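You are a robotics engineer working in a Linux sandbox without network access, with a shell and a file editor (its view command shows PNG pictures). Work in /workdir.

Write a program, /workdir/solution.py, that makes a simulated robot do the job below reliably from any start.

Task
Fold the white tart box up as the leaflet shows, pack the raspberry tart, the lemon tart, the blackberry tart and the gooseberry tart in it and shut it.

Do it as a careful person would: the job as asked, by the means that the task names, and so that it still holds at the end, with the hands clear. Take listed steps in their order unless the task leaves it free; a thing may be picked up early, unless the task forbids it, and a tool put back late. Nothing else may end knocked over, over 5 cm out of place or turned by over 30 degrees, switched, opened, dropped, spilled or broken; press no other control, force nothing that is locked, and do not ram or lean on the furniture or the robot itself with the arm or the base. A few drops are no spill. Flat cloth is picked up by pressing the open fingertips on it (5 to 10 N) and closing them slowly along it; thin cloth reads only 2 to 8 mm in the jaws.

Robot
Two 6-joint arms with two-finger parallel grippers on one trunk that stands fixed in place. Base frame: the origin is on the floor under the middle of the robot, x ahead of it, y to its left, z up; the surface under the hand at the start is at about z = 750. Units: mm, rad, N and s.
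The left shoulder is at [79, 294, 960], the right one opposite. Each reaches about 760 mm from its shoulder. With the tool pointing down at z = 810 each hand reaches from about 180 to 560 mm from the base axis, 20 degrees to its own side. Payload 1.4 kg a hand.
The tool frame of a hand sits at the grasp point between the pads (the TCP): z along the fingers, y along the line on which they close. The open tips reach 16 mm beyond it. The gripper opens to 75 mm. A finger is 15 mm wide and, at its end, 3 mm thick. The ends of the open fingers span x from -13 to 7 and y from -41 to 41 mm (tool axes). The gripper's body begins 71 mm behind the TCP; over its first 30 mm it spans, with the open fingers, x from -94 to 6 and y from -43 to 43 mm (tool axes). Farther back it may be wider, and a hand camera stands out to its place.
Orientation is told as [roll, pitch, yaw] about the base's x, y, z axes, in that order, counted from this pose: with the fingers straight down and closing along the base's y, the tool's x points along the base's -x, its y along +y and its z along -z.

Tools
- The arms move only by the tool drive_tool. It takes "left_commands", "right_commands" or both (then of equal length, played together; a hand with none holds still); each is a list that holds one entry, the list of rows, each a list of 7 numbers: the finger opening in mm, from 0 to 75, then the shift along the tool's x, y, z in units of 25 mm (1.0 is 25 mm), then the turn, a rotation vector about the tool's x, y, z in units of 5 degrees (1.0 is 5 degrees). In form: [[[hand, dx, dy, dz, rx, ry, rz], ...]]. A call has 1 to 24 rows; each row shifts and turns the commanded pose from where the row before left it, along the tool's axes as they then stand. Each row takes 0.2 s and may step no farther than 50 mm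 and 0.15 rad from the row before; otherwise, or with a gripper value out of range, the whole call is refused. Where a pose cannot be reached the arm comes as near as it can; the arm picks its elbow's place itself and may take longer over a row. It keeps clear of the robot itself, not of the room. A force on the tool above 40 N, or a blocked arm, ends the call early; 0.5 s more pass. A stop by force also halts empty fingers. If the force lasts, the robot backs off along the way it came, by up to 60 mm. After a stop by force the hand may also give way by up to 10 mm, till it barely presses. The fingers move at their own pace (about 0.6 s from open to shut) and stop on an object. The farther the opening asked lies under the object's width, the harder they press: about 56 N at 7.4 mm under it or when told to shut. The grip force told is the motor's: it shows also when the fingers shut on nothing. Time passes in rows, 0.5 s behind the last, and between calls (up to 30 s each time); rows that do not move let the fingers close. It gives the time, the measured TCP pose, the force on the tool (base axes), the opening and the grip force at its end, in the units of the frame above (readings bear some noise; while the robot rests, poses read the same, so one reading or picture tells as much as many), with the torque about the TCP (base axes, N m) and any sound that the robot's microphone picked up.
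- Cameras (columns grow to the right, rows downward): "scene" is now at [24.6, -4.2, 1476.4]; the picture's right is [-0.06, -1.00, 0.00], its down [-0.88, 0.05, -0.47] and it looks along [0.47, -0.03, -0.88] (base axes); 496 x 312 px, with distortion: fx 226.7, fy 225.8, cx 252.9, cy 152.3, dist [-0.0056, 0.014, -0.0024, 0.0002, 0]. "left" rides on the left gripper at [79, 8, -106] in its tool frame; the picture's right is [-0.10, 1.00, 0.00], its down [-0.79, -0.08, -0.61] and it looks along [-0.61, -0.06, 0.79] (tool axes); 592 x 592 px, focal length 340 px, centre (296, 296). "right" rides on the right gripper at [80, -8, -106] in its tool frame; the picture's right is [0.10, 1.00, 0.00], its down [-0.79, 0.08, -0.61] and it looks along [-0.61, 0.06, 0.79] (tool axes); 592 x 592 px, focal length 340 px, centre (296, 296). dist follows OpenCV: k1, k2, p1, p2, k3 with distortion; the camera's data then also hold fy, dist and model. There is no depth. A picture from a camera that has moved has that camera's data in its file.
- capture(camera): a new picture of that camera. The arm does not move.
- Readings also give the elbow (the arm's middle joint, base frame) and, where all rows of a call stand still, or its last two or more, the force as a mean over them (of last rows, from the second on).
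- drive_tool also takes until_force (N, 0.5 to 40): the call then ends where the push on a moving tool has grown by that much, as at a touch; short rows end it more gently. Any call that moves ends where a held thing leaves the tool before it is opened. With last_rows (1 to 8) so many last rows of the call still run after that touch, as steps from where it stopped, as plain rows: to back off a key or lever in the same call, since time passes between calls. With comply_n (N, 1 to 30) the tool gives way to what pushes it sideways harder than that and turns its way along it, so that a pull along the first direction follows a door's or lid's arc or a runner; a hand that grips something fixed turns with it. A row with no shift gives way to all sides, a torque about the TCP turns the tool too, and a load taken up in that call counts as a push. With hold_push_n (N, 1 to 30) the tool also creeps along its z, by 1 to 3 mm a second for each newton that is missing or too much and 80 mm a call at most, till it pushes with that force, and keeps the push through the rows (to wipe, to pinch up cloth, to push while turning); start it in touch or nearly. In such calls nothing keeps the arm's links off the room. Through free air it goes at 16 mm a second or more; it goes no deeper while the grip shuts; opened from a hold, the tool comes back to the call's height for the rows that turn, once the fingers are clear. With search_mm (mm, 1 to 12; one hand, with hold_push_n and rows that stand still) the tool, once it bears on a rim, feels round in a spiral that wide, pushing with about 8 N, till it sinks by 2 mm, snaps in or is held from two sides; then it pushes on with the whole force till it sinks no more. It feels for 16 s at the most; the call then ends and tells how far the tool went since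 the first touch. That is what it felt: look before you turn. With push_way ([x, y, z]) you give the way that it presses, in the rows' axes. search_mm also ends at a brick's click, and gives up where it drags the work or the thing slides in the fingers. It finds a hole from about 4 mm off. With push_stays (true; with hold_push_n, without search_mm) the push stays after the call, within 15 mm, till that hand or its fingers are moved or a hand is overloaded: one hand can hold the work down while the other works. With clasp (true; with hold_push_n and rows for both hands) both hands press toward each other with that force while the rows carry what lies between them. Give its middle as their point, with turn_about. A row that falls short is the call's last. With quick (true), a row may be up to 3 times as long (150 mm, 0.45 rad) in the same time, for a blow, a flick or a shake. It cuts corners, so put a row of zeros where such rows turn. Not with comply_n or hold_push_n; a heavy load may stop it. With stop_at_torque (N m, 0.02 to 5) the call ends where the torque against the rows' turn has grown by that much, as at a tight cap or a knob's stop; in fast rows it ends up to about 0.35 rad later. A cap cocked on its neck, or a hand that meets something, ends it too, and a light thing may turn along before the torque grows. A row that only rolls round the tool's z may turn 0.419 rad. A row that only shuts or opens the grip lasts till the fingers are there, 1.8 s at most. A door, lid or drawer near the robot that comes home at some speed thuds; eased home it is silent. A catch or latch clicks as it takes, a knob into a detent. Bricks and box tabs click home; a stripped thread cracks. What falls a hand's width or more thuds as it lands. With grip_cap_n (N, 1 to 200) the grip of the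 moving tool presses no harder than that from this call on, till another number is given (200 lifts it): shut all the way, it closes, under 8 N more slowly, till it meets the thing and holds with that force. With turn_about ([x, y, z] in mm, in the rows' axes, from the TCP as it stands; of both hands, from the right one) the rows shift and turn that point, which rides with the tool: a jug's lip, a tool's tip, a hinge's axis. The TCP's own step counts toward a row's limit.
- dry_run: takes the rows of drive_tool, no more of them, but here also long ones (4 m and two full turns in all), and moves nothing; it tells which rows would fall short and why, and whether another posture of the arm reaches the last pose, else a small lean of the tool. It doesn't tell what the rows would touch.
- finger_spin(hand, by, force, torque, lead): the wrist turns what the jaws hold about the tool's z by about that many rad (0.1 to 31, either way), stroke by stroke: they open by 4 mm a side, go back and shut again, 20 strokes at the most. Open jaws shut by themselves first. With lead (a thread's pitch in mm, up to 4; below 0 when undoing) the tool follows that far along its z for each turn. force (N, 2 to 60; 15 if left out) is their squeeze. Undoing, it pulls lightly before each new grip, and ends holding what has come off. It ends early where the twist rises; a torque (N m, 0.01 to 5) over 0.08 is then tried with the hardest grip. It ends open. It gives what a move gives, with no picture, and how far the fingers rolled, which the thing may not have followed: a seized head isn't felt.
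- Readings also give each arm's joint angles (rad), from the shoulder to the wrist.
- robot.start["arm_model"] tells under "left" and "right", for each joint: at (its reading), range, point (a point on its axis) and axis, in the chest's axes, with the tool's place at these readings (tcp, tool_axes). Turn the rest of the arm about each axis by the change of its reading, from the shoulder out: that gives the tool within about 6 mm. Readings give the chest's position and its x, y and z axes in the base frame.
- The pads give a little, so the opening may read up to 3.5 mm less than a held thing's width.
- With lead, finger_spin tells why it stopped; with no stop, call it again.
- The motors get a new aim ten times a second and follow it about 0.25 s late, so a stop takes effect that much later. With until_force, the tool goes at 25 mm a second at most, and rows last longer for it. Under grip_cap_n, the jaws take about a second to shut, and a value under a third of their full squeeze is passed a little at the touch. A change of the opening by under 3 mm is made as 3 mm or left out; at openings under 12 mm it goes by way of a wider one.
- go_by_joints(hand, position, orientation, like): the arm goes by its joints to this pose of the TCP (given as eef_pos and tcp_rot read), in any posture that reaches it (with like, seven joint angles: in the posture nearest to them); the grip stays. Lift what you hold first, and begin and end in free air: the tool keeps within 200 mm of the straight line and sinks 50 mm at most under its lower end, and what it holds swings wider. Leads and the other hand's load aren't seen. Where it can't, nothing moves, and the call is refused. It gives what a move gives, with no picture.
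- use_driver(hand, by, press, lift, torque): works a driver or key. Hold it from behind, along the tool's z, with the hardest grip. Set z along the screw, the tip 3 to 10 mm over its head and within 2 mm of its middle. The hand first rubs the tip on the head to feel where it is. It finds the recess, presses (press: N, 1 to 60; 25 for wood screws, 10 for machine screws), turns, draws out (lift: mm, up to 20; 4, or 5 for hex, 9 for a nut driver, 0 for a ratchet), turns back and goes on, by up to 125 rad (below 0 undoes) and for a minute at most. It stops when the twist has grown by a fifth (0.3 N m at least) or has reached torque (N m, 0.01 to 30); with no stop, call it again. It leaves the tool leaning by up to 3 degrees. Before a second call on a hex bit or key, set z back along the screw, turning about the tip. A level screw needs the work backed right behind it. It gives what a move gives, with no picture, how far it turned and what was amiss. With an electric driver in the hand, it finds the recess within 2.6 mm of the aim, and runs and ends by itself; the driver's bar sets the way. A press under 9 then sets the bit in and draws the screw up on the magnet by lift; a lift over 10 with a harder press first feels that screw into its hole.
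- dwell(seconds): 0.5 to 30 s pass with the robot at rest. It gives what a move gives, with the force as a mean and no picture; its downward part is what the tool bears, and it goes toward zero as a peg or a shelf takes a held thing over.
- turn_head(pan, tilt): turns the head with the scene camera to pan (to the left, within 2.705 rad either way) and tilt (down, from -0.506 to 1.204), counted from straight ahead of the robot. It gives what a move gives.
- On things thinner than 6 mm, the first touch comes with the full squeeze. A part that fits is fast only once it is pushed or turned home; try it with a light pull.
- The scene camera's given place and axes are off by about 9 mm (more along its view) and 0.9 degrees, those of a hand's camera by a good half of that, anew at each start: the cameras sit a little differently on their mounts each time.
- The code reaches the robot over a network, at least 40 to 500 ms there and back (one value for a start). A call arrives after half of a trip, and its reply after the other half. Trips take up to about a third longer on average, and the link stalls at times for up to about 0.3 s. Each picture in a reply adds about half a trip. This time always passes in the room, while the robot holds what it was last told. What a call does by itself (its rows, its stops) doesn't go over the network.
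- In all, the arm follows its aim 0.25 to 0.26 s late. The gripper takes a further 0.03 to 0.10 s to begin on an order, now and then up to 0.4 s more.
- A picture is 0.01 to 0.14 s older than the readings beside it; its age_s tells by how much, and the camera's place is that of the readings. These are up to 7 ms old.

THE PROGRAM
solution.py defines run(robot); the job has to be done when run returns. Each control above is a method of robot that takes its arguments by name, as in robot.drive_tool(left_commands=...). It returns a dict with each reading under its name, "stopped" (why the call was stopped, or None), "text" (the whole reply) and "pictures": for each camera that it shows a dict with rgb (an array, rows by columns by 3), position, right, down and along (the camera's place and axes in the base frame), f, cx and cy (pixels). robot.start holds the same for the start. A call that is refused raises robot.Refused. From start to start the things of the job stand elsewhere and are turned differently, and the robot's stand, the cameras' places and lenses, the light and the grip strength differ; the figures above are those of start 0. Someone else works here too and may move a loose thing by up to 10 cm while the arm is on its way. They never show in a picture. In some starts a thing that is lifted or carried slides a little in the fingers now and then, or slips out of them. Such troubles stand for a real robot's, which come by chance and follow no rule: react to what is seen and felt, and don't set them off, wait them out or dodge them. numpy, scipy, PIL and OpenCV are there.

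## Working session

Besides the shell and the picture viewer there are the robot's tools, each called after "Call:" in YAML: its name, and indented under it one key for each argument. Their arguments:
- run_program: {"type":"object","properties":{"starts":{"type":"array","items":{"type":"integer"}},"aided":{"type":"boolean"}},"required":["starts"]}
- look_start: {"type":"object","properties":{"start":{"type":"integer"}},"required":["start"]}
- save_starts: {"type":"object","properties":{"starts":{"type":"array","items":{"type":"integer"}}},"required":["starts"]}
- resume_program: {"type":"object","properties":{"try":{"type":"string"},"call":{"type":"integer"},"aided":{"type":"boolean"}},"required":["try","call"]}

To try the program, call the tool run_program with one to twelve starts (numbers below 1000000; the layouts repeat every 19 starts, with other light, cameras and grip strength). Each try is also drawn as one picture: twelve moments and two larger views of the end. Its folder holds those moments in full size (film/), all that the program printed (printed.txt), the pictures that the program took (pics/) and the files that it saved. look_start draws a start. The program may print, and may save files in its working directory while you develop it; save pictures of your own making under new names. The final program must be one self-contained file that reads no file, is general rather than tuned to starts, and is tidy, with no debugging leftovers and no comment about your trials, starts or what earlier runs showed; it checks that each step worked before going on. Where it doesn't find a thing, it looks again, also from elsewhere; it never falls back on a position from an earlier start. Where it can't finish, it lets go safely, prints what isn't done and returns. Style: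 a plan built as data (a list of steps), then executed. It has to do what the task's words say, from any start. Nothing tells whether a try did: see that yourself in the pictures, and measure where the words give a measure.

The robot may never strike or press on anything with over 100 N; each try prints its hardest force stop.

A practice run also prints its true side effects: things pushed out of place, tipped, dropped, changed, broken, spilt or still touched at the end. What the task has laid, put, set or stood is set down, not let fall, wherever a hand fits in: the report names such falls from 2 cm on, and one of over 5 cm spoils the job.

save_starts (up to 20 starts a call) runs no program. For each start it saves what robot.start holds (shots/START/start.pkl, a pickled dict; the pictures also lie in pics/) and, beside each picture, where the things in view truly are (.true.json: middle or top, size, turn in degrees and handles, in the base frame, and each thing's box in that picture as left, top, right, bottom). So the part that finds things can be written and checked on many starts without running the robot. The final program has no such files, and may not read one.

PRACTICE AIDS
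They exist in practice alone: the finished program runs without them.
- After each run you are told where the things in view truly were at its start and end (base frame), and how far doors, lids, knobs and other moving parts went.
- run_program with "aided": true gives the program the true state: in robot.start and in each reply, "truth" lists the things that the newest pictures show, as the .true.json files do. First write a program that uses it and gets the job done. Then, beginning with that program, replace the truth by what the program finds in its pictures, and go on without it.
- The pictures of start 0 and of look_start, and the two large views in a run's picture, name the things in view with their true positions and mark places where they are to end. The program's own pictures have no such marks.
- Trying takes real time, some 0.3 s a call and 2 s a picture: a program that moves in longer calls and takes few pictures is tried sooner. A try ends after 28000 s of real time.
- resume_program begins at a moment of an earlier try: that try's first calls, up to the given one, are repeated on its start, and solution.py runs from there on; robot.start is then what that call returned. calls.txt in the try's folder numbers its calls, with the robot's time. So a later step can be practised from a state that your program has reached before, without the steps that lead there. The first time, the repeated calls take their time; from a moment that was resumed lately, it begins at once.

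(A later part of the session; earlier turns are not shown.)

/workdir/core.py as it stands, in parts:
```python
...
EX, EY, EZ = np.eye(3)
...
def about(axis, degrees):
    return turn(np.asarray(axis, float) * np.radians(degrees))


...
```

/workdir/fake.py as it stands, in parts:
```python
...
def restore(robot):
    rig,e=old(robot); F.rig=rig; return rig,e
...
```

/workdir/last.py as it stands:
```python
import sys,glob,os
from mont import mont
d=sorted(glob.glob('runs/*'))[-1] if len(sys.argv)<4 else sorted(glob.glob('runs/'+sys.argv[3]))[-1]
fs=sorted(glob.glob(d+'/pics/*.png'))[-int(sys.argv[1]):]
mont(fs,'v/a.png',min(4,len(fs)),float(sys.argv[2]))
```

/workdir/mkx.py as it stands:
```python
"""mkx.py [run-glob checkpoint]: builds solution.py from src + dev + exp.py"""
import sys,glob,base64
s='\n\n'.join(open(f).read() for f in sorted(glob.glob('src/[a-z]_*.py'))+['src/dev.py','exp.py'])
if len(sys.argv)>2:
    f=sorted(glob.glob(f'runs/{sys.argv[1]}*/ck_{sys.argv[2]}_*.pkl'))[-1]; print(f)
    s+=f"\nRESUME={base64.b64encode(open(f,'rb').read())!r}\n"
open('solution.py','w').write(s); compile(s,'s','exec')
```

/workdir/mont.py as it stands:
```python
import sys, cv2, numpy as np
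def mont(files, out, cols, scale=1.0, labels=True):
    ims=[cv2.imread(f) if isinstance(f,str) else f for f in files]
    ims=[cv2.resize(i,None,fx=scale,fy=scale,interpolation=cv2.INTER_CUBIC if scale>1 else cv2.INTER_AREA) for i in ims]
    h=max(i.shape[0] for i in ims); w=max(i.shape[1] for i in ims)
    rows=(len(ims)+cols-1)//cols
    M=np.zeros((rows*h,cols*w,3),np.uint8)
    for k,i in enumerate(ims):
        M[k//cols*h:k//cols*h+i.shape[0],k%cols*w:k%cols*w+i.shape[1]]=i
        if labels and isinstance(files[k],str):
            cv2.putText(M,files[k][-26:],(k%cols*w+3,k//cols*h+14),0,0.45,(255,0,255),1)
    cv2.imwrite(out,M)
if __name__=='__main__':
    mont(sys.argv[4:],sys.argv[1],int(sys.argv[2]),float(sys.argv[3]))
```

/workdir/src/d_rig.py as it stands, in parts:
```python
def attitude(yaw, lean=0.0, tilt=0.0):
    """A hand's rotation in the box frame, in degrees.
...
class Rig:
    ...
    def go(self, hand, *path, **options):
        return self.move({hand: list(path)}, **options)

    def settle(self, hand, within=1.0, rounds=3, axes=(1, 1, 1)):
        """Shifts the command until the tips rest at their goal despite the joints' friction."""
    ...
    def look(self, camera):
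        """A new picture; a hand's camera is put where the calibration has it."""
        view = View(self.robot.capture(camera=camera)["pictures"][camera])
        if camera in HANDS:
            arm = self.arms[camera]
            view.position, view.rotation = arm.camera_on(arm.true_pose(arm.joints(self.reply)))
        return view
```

```bash
cd /workdir; ./lg 11; python3 last.py 3 0.7
```

```text
/workdir/runs/011_start0
#34 r g[-106,-30,15] e[0.0,-0.5,-0.6] w75 F[-1,-1,-1] B447,-159,751,-15  
#35 r g[-106,-30,5] e[0.1,-2.2,3.4] w75 F[-2,1,7] B447,-159,751,-15  
#36 r g[-92,-30,6] e[-12.4,-3.3,0.5] w75 F[-8,-2,6] B447,-159,751,-15  
#38 r g[-93,-30,11] e[-2.3,-2.2,-1.9] w75 F[-1,1,-4] B447,-159,752,-15  
#39 r g[-92,-30,14] e[-0.8,-1.7,-1.7] w75 F[1,0,-3] B447,-159,751,-14  
#40 r g[-90,-30,22] e[0.9,-0.8,-1.8] w75 F[0,0,-3] B447,-159,751,-14  
#41 r g[-87,-30,29] e[0.5,-0.2,-2.3] w75 F[-1,0,-3] B447,-159,751,-14  
#42 r g[-81,-30,38] e[0.6,0.0,-2.2] w75 F[0,1,-3] B447,-159,751,-14  
#43 r g[-72,-30,45] e[0.6,-0.9,-1.6] w75 F[0,0,-4] B447,-159,751,-14  
#45 r g[-83,-30,64] e[3.2,0.1,-0.8] w75 F[1,3,-2] B447,-159,751,-14  
#46 r g[-111,-30,100] e[4.4,2.8,-1.3] w75 F[2,1,-2] B447,-159,751,-14  
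```

```bash
cd /workdir; cat > exp.py <<'E'
def finger(point, R, w, side):
    return np.array(point, float) - R[:, 1] * side * w / 2, R, w
def run(robot):
    rig, _ = restore(robot)
    L=attitude(-60,45)
    rig.go('left',([55,55,40],L,0)); rig.go('left',([55,55,14],L)); rig.settle('left'); rig.go('left',([55,55,-5],L),speed=4)
    h='right'; R=about(EY,-10)@attitude(90); y=-30
    rig.go(h,finger([-140,y,25],R,75,1)); rig.go(h,finger([-140,y,8],R,75,1),rest=2); rig.settle(h)
    rig.go(h,finger([-140,y,-1],R,75,1),speed=3)
    rig.go(h,finger([-120,y,-1],R,75,1),speed=3); rig.look(h)
    for z in (1,3,5,8):
        rig.go(h,finger([-120,y,z],R,75,1),speed=1)
    rig.look(h)
    for a in (15,20,30,45,60):
        rig.go(h,finger(np.array([-86.5,y,1.5])+about(EY,a)@[-49,0,0]+[15*np.cos(np.radians(a)),0,-5*np.sin(np.radians(a))],R,75,1),speed=3)
    rig.look(h)
    rig.go(h,finger(np.array([-86.5,y,1.5])+about(EY,a)@[-65,0,-1],R,75,1),speed=5)
    rig.go(h,([-111,y,100],R))
    rig.look(h)
E
python3 mkx.py 007 cal; python3 fake.py
```

```text
runs/007_start0/ck_cal_28.pkl
call 46 ['right'] gap 29 low 19
fake ok
```

Call:
resume_program:
  try: "007_start0"
  call: 28
  aided: true

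```text
start 0: the program ran to its end; ended at 68 s after 26 calls; force stops 0; side effects: tart box is still touched; picture: runs/012_start0/film.png
truly, at the start (base frame, mm): white tart box middle [444.0, -156.0, 751.0], turned 166.0 degrees; raspberry tart middle [341.0, 183.0, 763.0], turned -32.0 degrees; white tart box inside top [444.0, -158.0, 753.0], turned 166.0 degrees; lemon tart middle [415.0, 138.0, 763.0], turned -32.0 degrees; blackberry tart middle [386.0, 256.0, 763.0], turned -32.0 degrees; gooseberry tart middle [460.0, 211.0, 763.0], turned -32.0 degrees; white tart box right side middle [336.0, -129.0, 751.0], turned to 0.0 degrees (shut 90.0, open 0.0); small baking sheet middle [401.0, 197.0, 755.0], turned -32.0 degrees; white tart box right front ear middle [365.0, -16.0, 751.0], turned to -0.0 degrees (shut 90.0, open 0.0); white tart box right back ear middle [309.0, -242.0, 751.0], turned to 0.0 degrees (shut 90.0, open 0.0); white tart box front wall middle [472.0, -44.0, 751.0], turned to -0.0 degrees (shut 90.0, open 0.0); white tart box wall top middle [479.0, -17.0, 751.0], turned to -0.0 degrees (shut 90.0, open 0.0); white tart box inner wall middle [486.0, 10.0, 751.0], turned to 0.0 degrees (shut 90.0, open 0.0); white tart box back wall middle [416.0, -269.0, 751.0], turned to -0.0 degrees (shut 90.0, open 0.0); white tart box left side middle [552.0, -183.0, 751.0], turned to 0.0 degrees (shut 90.0, open 0.0); white tart box left front ear middle [580.0, -69.0, 751.0], turned to -0.0 degrees (shut 90.0, open 0.0)
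truly, at the end (base frame, mm): white tart box middle [454.0, -161.0, 751.0], turned 166.0 degrees; raspberry tart middle [341.0, 183.0, 763.0], turned -32.0 degrees; white tart box inside top [454.0, -163.0, 753.0], turned 166.0 degrees; lemon tart middle [415.0, 138.0, 763.0], turned -32.0 degrees; blackberry tart middle [386.0, 256.0, 763.0], turned -32.0 degrees; white tart box front wall middle [483.0, -49.0, 752.0], turned to 0.0 degrees (shut 90.0, open 0.0); white tart box left front ear middle [591.0, -75.0, 752.0], turned to 0.0 degrees (shut 90.0, open 0.0); white tart box left side middle [562.0, -189.0, 752.0], turned to 0.0 degrees (shut 90.0, open 0.0); white tart box wall top middle [490.0, -22.0, 752.0], turned to 0.0 degrees (shut 90.0, open 0.0); white tart box right side middle [346.0, -134.0, 752.0], turned to 0.2 degrees (shut 90.0, open 0.0); white tart box inner wall middle [497.0, 5.0, 752.0], turned to 0.0 degrees (shut 90.0, open 0.0); white tart box right back ear middle [318.0, -246.0, 752.0], turned to 0.0 degrees (shut 90.0, open 0.0); white tart box right front ear middle [376.0, -20.0, 752.0], turned to 0.0 degrees (shut 90.0, open 0.0); white tart box back wall middle [425.0, -274.0, 751.0], turned to -0.0 degrees (shut 90.0, open 0.0); white tart box left back ear middle [533.0, -301.0, 752.0], turned to 0.0 degrees (shut 90.0, open 0.0); white tart box right lid wing middle [299.0, -360.0, 752.0], turned to 0.0 degrees (shut 90.0, open 0.0)
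truly, parts that move: white tart box right side turns from 90 (shut) to 0 (open) degrees: 0 at the start, 0 to 0.2 on the way, 0.2 at the end; white tart box right front ear turns from 90 (shut) to 0 (open) degrees: -0 at the start, -0 to -0 on the way, 0 at the end; white tart box right back ear turns from 90 (shut) to 0 (open) degrees: 0 at the start, 0 to 0 on the way, 0 at the end; white tart box front wall turns from 90 (shut) to 0 (open) degrees: -0 at the start, -0 to -0 on the way, 0 at the end; white tart box wall top turns from 90 (shut) to 0 (open) degrees: -0 at the start, -0 to -0 on the way, 0 at the end; white tart box inner wall turns from 90 (shut) to 0 (open) degrees: 0 at the start, 0 to 0 on the way, 0 at the end; white tart box back wall turns from 90 (shut) to 0 (open) degrees: -0 at the start, -0 to -0 on the way, -0 at the end; white tart box left side turns from 90 (shut) to 0 (open) degrees: 0 at the start, 0 to 0 on the way, 0 at the end
```

```bash
cd /workdir; ./lg 14; python3 last.py 4 0.7
```

```text
/workdir/runs/012_start0
#37 r g[-103,-30,15] e[-0.4,-0.2,0.2] w75 F[-2,0,2] B446,-158,751,-14  
#38 r g[-103,-30,6] e[-1.1,-0.8,2.1] w75 F[0,3,14] B446,-158,751,-14  
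#39 r g[-83,-30,6] e[-18.7,-2.9,-1.0] w75 F[-9,0,10] B446,-158,751,-14  
#41 r g[-83,-30,8] e[-18.7,-2.8,-2.8] w75 F[-8,0,7] B446,-158,751,-14  
#42 r g[-83,-30,10] e[-7.3,-1.3,-1.9] w75 F[-3,-2,2] B451,-160,751,-15  
#43 r g[-83,-30,12] e[-5.6,-2.0,-3.5] w75 F[1,2,-2] B453,-160,752,-15  
#44 r g[-83,-30,15] e[-3.2,-1.7,-3.2] w75 F[0,1,-4] B454,-161,752,-14  
#46 r g[-82,-30,19] e[-0.9,0.2,-3.3] w75 F[0,0,-2] B454,-161,751,-14  
#47 r g[-82,-30,23] e[-1.5,0.5,-3.4] w75 F[-1,2,-3] B454,-161,751,-14  
#48 r g[-79,-30,30] e[-0.8,1.0,-3.1] w75 F[0,1,-3] B454,-161,751,-14  
#49 r g[-74,-30,39] e[-2.0,-0.0,-3.5] w75 F[-1,1,-3] B454,-161,751,-14  
#50 r g[-67,-30,46] e[-0.5,0.5,-3.2] w75 F[-1,0,-3] B454,-161,751,-14  
#52 r g[-83,-30,64] e[1.5,2.8,-2.6] w75 F[3,3,-2] B454,-161,751,-14  
#53 r g[-111,-30,100] e[1.8,3.1,-3.7] w75 F[3,3,0] B454,-161,751,-14  
```

```bash
cd /workdir && ls && wc -l src/*.py exp.py mkx.py fake.py
```

```text
core.py
errfit.py
exp.py
fake.py
fitall.py
fits.pkl
last.py
lg
lib0.py
lib1.py
mk.sh
mkx.py
mont.py
pics
runs
shots
solution.py
src
start0
t1.py
v
vis.py
   99 src/a_base.py
  168 src/b_vision.py
  103 src/c_arm.py
  113 src/d_rig.py
   79 src/dev.py
   19 exp.py
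    7 mkx.py
   32 fake.py
  620 total
```

```bash
cd /workdir && cat src/a_base.py src/c_arm.py src/d_rig.py
```

```text
import cv2
import numpy as np
from scipy.ndimage import map_coordinates
from scipy.optimize import least_squares
from scipy.spatial.transform import Rotation

HANDS = ("left", "right")
TABLE = 750.0
CARD = 3.0
DOWN = np.diag([-1.0, 1.0, -1.0])
TIP = np.array([1.0, 0.0, 16.0])
EX, EY, EZ = np.eye(3)


class Trouble(Exception):
    """A step that cannot be finished."""


def turn(vector):
    """The rotation matrix of a rotation vector."""
    x, y, z = vector
    angle = np.sqrt(x * x + y * y + z * z)
    if angle < 1e-9:
        return np.eye(3)
    k = np.array([[0, -z, y], [z, 0, -x], [-y, x, 0]]) / angle
    return np.eye(3) + np.sin(angle) * k + (1 - np.cos(angle)) * k @ k


def about(axis, degrees):
    return turn(np.asarray(axis, float) * np.radians(degrees))


def rotvec(matrix):
    return Rotation.from_matrix(matrix).as_rotvec()


def orthonormal(matrix):
    u, _, vt = np.linalg.svd(matrix)
    return u @ vt


def read_pose(reply, hand):
    rotation = Rotation.from_euler("xyz", reply[hand + "_tcp_rot"]).as_matrix() @ DOWN
    return np.array(reply[hand + "_eef_pos"], float), rotation


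class Chain:
    """The kinematics of one arm as its motors read it."""

    JOINTS = [0, 1, 3, 4, 5, 6]

    def __init__(self, start, hand):
        model = start["arm_model"][hand]
        axes, origin = np.array(start["chest axes"]).T, np.array(start["chest position"])
        self.at = np.array(model["at"])[self.JOINTS]
        self.limits = np.array(model["range"])[self.JOINTS]
        self.points = np.array(model["point"])[self.JOINTS] @ axes.T + origin
        self.axes = np.array(model["axis"])[self.JOINTS] @ axes.T
        self.axes /= np.linalg.norm(self.axes, axis=1)[:, None]
        self.tcp = axes @ np.array(model["tcp"]) + origin
        self.tool = orthonormal(axes @ np.array(model["tool_axes"]).T)

    def forward(self, q):
        """TCP position and rotation, and each joint's point and axis."""
        rotation, shift = np.eye(3), np.zeros(3)
        points, axes = np.empty((6, 3)), np.empty((6, 3))
        for i in range(6):
            points[i], axes[i] = rotation @ self.points[i] + shift, rotation @ self.axes[i]
            rotation = rotation @ turn(self.axes[i] * (q[i] - self.at[i]))
            shift = points[i] - rotation @ self.points[i]
        return rotation @ self.tcp + shift, rotation @ self.tool, points, axes

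    def inverse(self, position, rotation, q):
        """The joint angles near q for a TCP pose, or None."""
        q = np.array(q, float)
        for _ in range(25):
            p, r, points, axes = self.forward(q)
            miss = np.r_[(position - p) / 200, rotvec(rotation @ r.T)]
            if np.abs(miss).max() < 2e-4:
                return q
            jac = np.r_[np.cross(axes, p - points).T / 200, axes.T]
            step = np.linalg.solve(jac.T @ jac + 1e-4 * np.eye(6), jac.T @ miss)
            q += step * min(1.0, 0.5 / np.abs(step).max())
            q[2] = max(q[2], 0.3)
        return None

    def room(self, q):
        """How far the joints are from their nearest stop, or from the stretched elbow."""
        return min((q - self.limits[:, 0]).min(), (self.limits[:, 1] - q).min(), q[2] - 0.4)

    def weight(self, q):
        """The torque of the links' weight on each joint."""
        _, rotation, points, axes = self.forward(q)
        centres = [(points[1] + points[2]) / 2, (points[2] + points[3]) / 2, points[4], points[5] + rotation[:, 2] * 45]
        torque = np.zeros(6)
        for centre, mass, last in zip(centres, (1.5, 1.0, 0.8, 0.75), (2, 3, 4, 6)):
            arm = centre - points[:last]
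            torque[:last] += mass * 9.81e-3 * (arm[:, 0] * axes[:last, 1] - arm[:, 1] * axes[:last, 0])
        return torque
def hand_balls(width):
    """The hand as balls (x, y, z, radius) in the tool frame."""
    finger = [(1, 1, 12, 4), (-3, 2, 0, 7), (-1, 4, -16, 7), (-16, 4, -14, 8), (-2, 6, -34, 9), (-22, 7, -32, 10),
              (-38, 7, -36, 9), (-3, 10, -54, 10), (-28, 10, -54, 12), (-56, 10, -54, 11), (-84, 10, -60, 11)]
    balls = [(x, side * (y + width / 2), z, r) for x, y, z, r in finger for side in (-1, 1)]
    balls += [(x, y, -80, 17) for x in (-10, -44, -78) for y in (-28, 0, 28)]
    balls += [(-44, 0, z, 31) for z in (-112, -140, -168)] + [(79, 0, -112, 21), (45, 0, -120, 9), (15, 0, -122, 9)]
    return np.array(balls, float)


def gap_between(a, b):
    """The least distance between two sets of balls."""
    return (np.linalg.norm(a[:, None, :3] - b[None, :, :3], axis=2) - a[:, None, 3] - b[None, :, 3]).min()


class Arm:
    """One arm: its command, and the errors between what its motors read and where it truly is."""

    # Joint offsets, sag of three joints per N m, turn and shift of the camera on its mount.
    PRIOR = np.r_[np.zeros(6), 0.0012, 0.0016, 0.0065, np.zeros(6)]
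    SPREAD = np.r_[np.full(6, 0.035), 0.0007, 0.0007, 0.002, np.full(3, 0.007), np.full(3, 4.0)]
    TIP_CORNER = np.array([5.9, 1.7, 15.7])

    def __init__(self, start, hand):
        self.hand, self.chain = hand, Chain(start, hand)
        self.errors = self.PRIOR.copy()
        self.command = read_pose(start, hand)
        self.q = self.joints(start)
        self.width = 75.0
        view = View(start["pictures"][hand])
        position, rotation = self.command
        self.mount = rotation.T @ (view.position - position), rotation.T @ view.rotation
        self.sightings, self.touches, self.tips = [], [], None

    def joints(self, reply):
        q = np.array(reply[self.hand + "_joint angles"])[Chain.JOINTS]
        exact = self.chain.inverse(*read_pose(reply, self.hand), q)
        return q if exact is None else exact

    def bend(self, weight, errors):
        return errors[:6] + np.r_[0, errors[6:9], 0, 0] * weight

    def true_pose(self, q, errors=None, weight=None):
        errors = self.errors if errors is None else errors
        weight = self.chain.weight(q) if weight is None else weight
        return self.chain.forward(q + self.bend(weight, errors))[:2]

    def camera_on(self, pose, errors=None):
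        errors = self.errors if errors is None else errors
        return pose[0] + pose[1] @ (self.mount[0] + errors[12:]), pose[1] @ self.mount[1] @ turn(errors[9:12])

    def solve(self, position, rotation, q):
        """The motor angles that truly put the TCP at this pose, or None."""
        bend = self.bend(self.chain.weight(q), self.errors)
        true = self.chain.inverse(position, rotation, q + bend)
        return None if true is None else true - self.bend(self.chain.weight(true - bend), self.errors)

    def balls(self, q, width):
        """The hand, wrist and forearm as balls in the base frame."""
        position, rotation, points, _ = self.chain.forward(q + self.errors[:6])
        balls = hand_balls(width)
        balls[:, :3] = balls[:, :3] @ rotation.T + position
        links = [np.r_[points[2] + (points[3] - points[2]) * share, 42] for share in np.linspace(0, 1, 7)]
        return np.vstack([balls, np.r_[points[4], 42], np.r_[(points[3] + points[4]) / 2, 40]] + links)

    def misfits(self, errors, box):
        """Everything that was seen and felt against the model, in standard deviations."""
        parts = [(errors - self.PRIOR) / self.SPREAD]
        for q, weight, position, rotation, whiten in self.sightings:
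            p, r = self.camera_on(self.true_pose(q, errors, weight), errors)
            parts.append(whiten @ np.r_[rotvec((box.rotation @ rotation).T @ r), box.local(p) - position])
        for q, weight, corner, z in self.touches:
            p, r = self.true_pose(q, errors, weight)
            parts.append([((p + r @ corner)[2] - z) / 0.7])
        if self.tips is not None:
            view, pixels, width = self.tips
            corners = np.array([self.TIP_CORNER * [1, side, 1] + [0, side * width / 2, 0] for side in (-1, 1)])
            parts.append((view.project(corners, self.camera_on((np.zeros(3), np.eye(3)), errors)) - pixels).ravel() / 1.0)
        return np.concatenate(parts)

    def add_sighting(self, q, fit, box):
        position, rotation, covariance, _ = fit
        to_box = np.eye(6)
        to_box[3:, 3:] = box.rotation.T
        covariance = to_box @ covariance @ to_box.T + np.diag([0.003 ** 2] * 3 + [0.8 ** 2] * 3)
        whiten = np.linalg.inv(np.linalg.cholesky(covariance))
        self.sightings.append((q, self.chain.weight(q), box.local(position), box.rotation.T @ rotation, whiten))


def calibrate(arms, box, guess):
    """Fits both arms' errors and the blank's place to all sightings; gives the blank's frame."""
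    spread = np.array([10.0, 10.0, 0.03])

    def misfits(x):
        frame = Frame(*x[30:])
        return np.concatenate([arm.misfits(x[15 * i:15 * i + 15], frame) for i, arm in enumerate(arms)]
                              + [(x[30:] - guess.values) / spread])

    x = np.concatenate([arm.errors for arm in arms] + [box.values])
    x = least_squares(misfits, x, x_scale=np.r_[Arm.SPREAD, Arm.SPREAD, spread], loss="soft_l1", f_scale=2.0, max_nfev=12).x
    for i, arm in enumerate(arms):
        arm.errors = x[15 * i:15 * i + 15]
    return Frame(*x[30:])
def attitude(yaw, lean=0.0, tilt=0.0):
    """A hand's rotation in the box frame, in degrees.

    At yaw 0 the fingers close along Y and the camera is on the -X side. Lean swings the finger tips away
    from the camera's side; tilt swings them toward the tool's +y.
    """
    return about(EZ, yaw) @ about(EY, -lean) @ about(EX, tilt) @ DOWN


def between(a, b, share):
    """The pose (tip, rotation, opening) at a share of the way from a to b."""
    return a[0] + (b[0] - a[0]) * share, a[1] @ turn(rotvec(a[1].T @ b[1]) * share), a[2] + (b[2] - a[2]) * share


class Rig:
    """Moves the finger tips to true poses in the box frame."""

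    def __init__(self, robot):
        self.robot, self.reply = robot, robot.start
        self.arms = {hand: Arm(robot.start, hand) for hand in HANDS}
        self.box = Frame(400, 0, 0)
        self.trim = {hand: np.zeros(6) for hand in HANDS}

    def tip_pose(self, hand, q):
        position, rotation = self.arms[hand].true_pose(q)
        return self.box.local(position + rotation @ TIP), self.box.rotation.T @ rotation

    def where(self, hand):
        """The pose that the hand has got to."""
        return self.tip_pose(hand, self.arms[hand].joints(self.reply)) + (self.reply[hand + "_width"],)

    def goal(self, hand):
        """The pose that the hand was last sent to."""
        arm, trim = self.arms[hand], self.trim[hand]
        tip, rotation = self.tip_pose(hand, arm.q)
        return tip - trim[:3], turn(-trim[3:]) @ rotation, arm.width

    def force(self, hand):
        return np.array(self.reply[hand + "_contact_force"]) @ self.box.rotation

    def joints_for(self, hand, pose, q, trim=np.zeros(6)):
        rotation = self.box.rotation @ turn(trim[3:]) @ pose[1]
        return self.arms[hand].solve(self.box.world(pose[0] + trim[:3]) - rotation @ TIP, rotation, q)

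    def fill(self, start, poses, speed, spin):
        """The poses with so many more between them that no row is longer than speed (mm) or spin (degrees)."""
        rows = []
        for pose in poses:
            pose = np.array(pose[0], float), pose[1], start[2] if len(pose) < 3 else float(pose[2])
            length = max(np.linalg.norm(pose[0] - start[0]) / speed, np.degrees(np.linalg.norm(rotvec(start[1].T @ pose[1]))) / spin)
            count = max(1, int(np.ceil(length - 1e-3)))
            rows += [between(start, pose, (i + 1) / count) for i in range(count)]
            start = pose
        return rows

    def rows_for(self, hand, poses):
        """The rows of drive_tool for these poses, and the joint angles after each."""
        arm = self.arms[hand]
        (position, rotation), q, rows, angles = arm.command, arm.q, [], []
        for pose in poses:
            q = self.joints_for(hand, pose, q, self.trim[hand])
            if q is None or arm.chain.room(q) < 0.035:
                raise Trouble(f"the {hand} hand cannot reach {np.round(pose[0])} of the box")
            p, r = arm.chain.forward(q)[:2]
            row = np.r_[np.clip(pose[2], 0, 75), rotation.T @ (p - position) / 25, rotvec(rotation.T @ r) / np.radians(5)]
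            rows.append([float(value) for value in row])
            angles.append(q)
            position, rotation = p, r
        return rows, angles

    def move(self, paths, speed=35.0, spin=7.0, rest=0, **options):
        """Takes each hand through its list of poses; says whether no stop came in between."""
        poses = {hand: self.fill(self.goal(hand), path, speed, spin) for hand, path in paths.items()}
        count = max(map(len, poses.values())) + rest
        planned = {hand: self.rows_for(hand, path + path[-1:] * (count - len(path))) for hand, path in poses.items()}
        for first in range(0, count, 24):
            last = min(first + 24, count)
            commands = {hand + "_commands": [rows[first:last]] for hand, (rows, _) in planned.items()}
            self.reply = self.robot.drive_tool(**commands, **options)
            for hand, (rows, angles) in planned.items():
                arm = self.arms[hand]
                arm.q, arm.width = angles[last - 1], rows[last - 1][0]
                if self.reply["stopped"]:
                    arm.q, self.trim[hand] = arm.joints(self.reply), np.zeros(6)
                arm.command = arm.chain.forward(arm.q)[:2]
            self.after(list(paths))
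            if self.reply["stopped"]:
                return False
        return True

    def after(self, hands):
        pass

    def go(self, hand, *path, **options):
        return self.move({hand: list(path)}, **options)

    def settle(self, hand, within=1.0, rounds=3, axes=(1, 1, 1)):
        """Shifts the command until the tips rest at their goal despite the joints' friction."""
        for _ in range(rounds):
            goal, now = self.goal(hand), self.where(hand)
            miss = (goal[0] - now[0]) * axes
            if np.linalg.norm(miss) < within:
                return
            self.trim[hand] = np.clip(self.trim[hand] + np.r_[0.9 * miss, 0, 0, 0], -12, 12)
            self.go(hand, goal)

    def look(self, camera):
        """A new picture; a hand's camera is put where the calibration has it."""
        view = View(self.robot.capture(camera=camera)["pictures"][camera])
        if camera in HANDS:
            arm = self.arms[camera]
            view.position, view.rotation = arm.camera_on(arm.true_pose(arm.joints(self.reply)))
        return view
```

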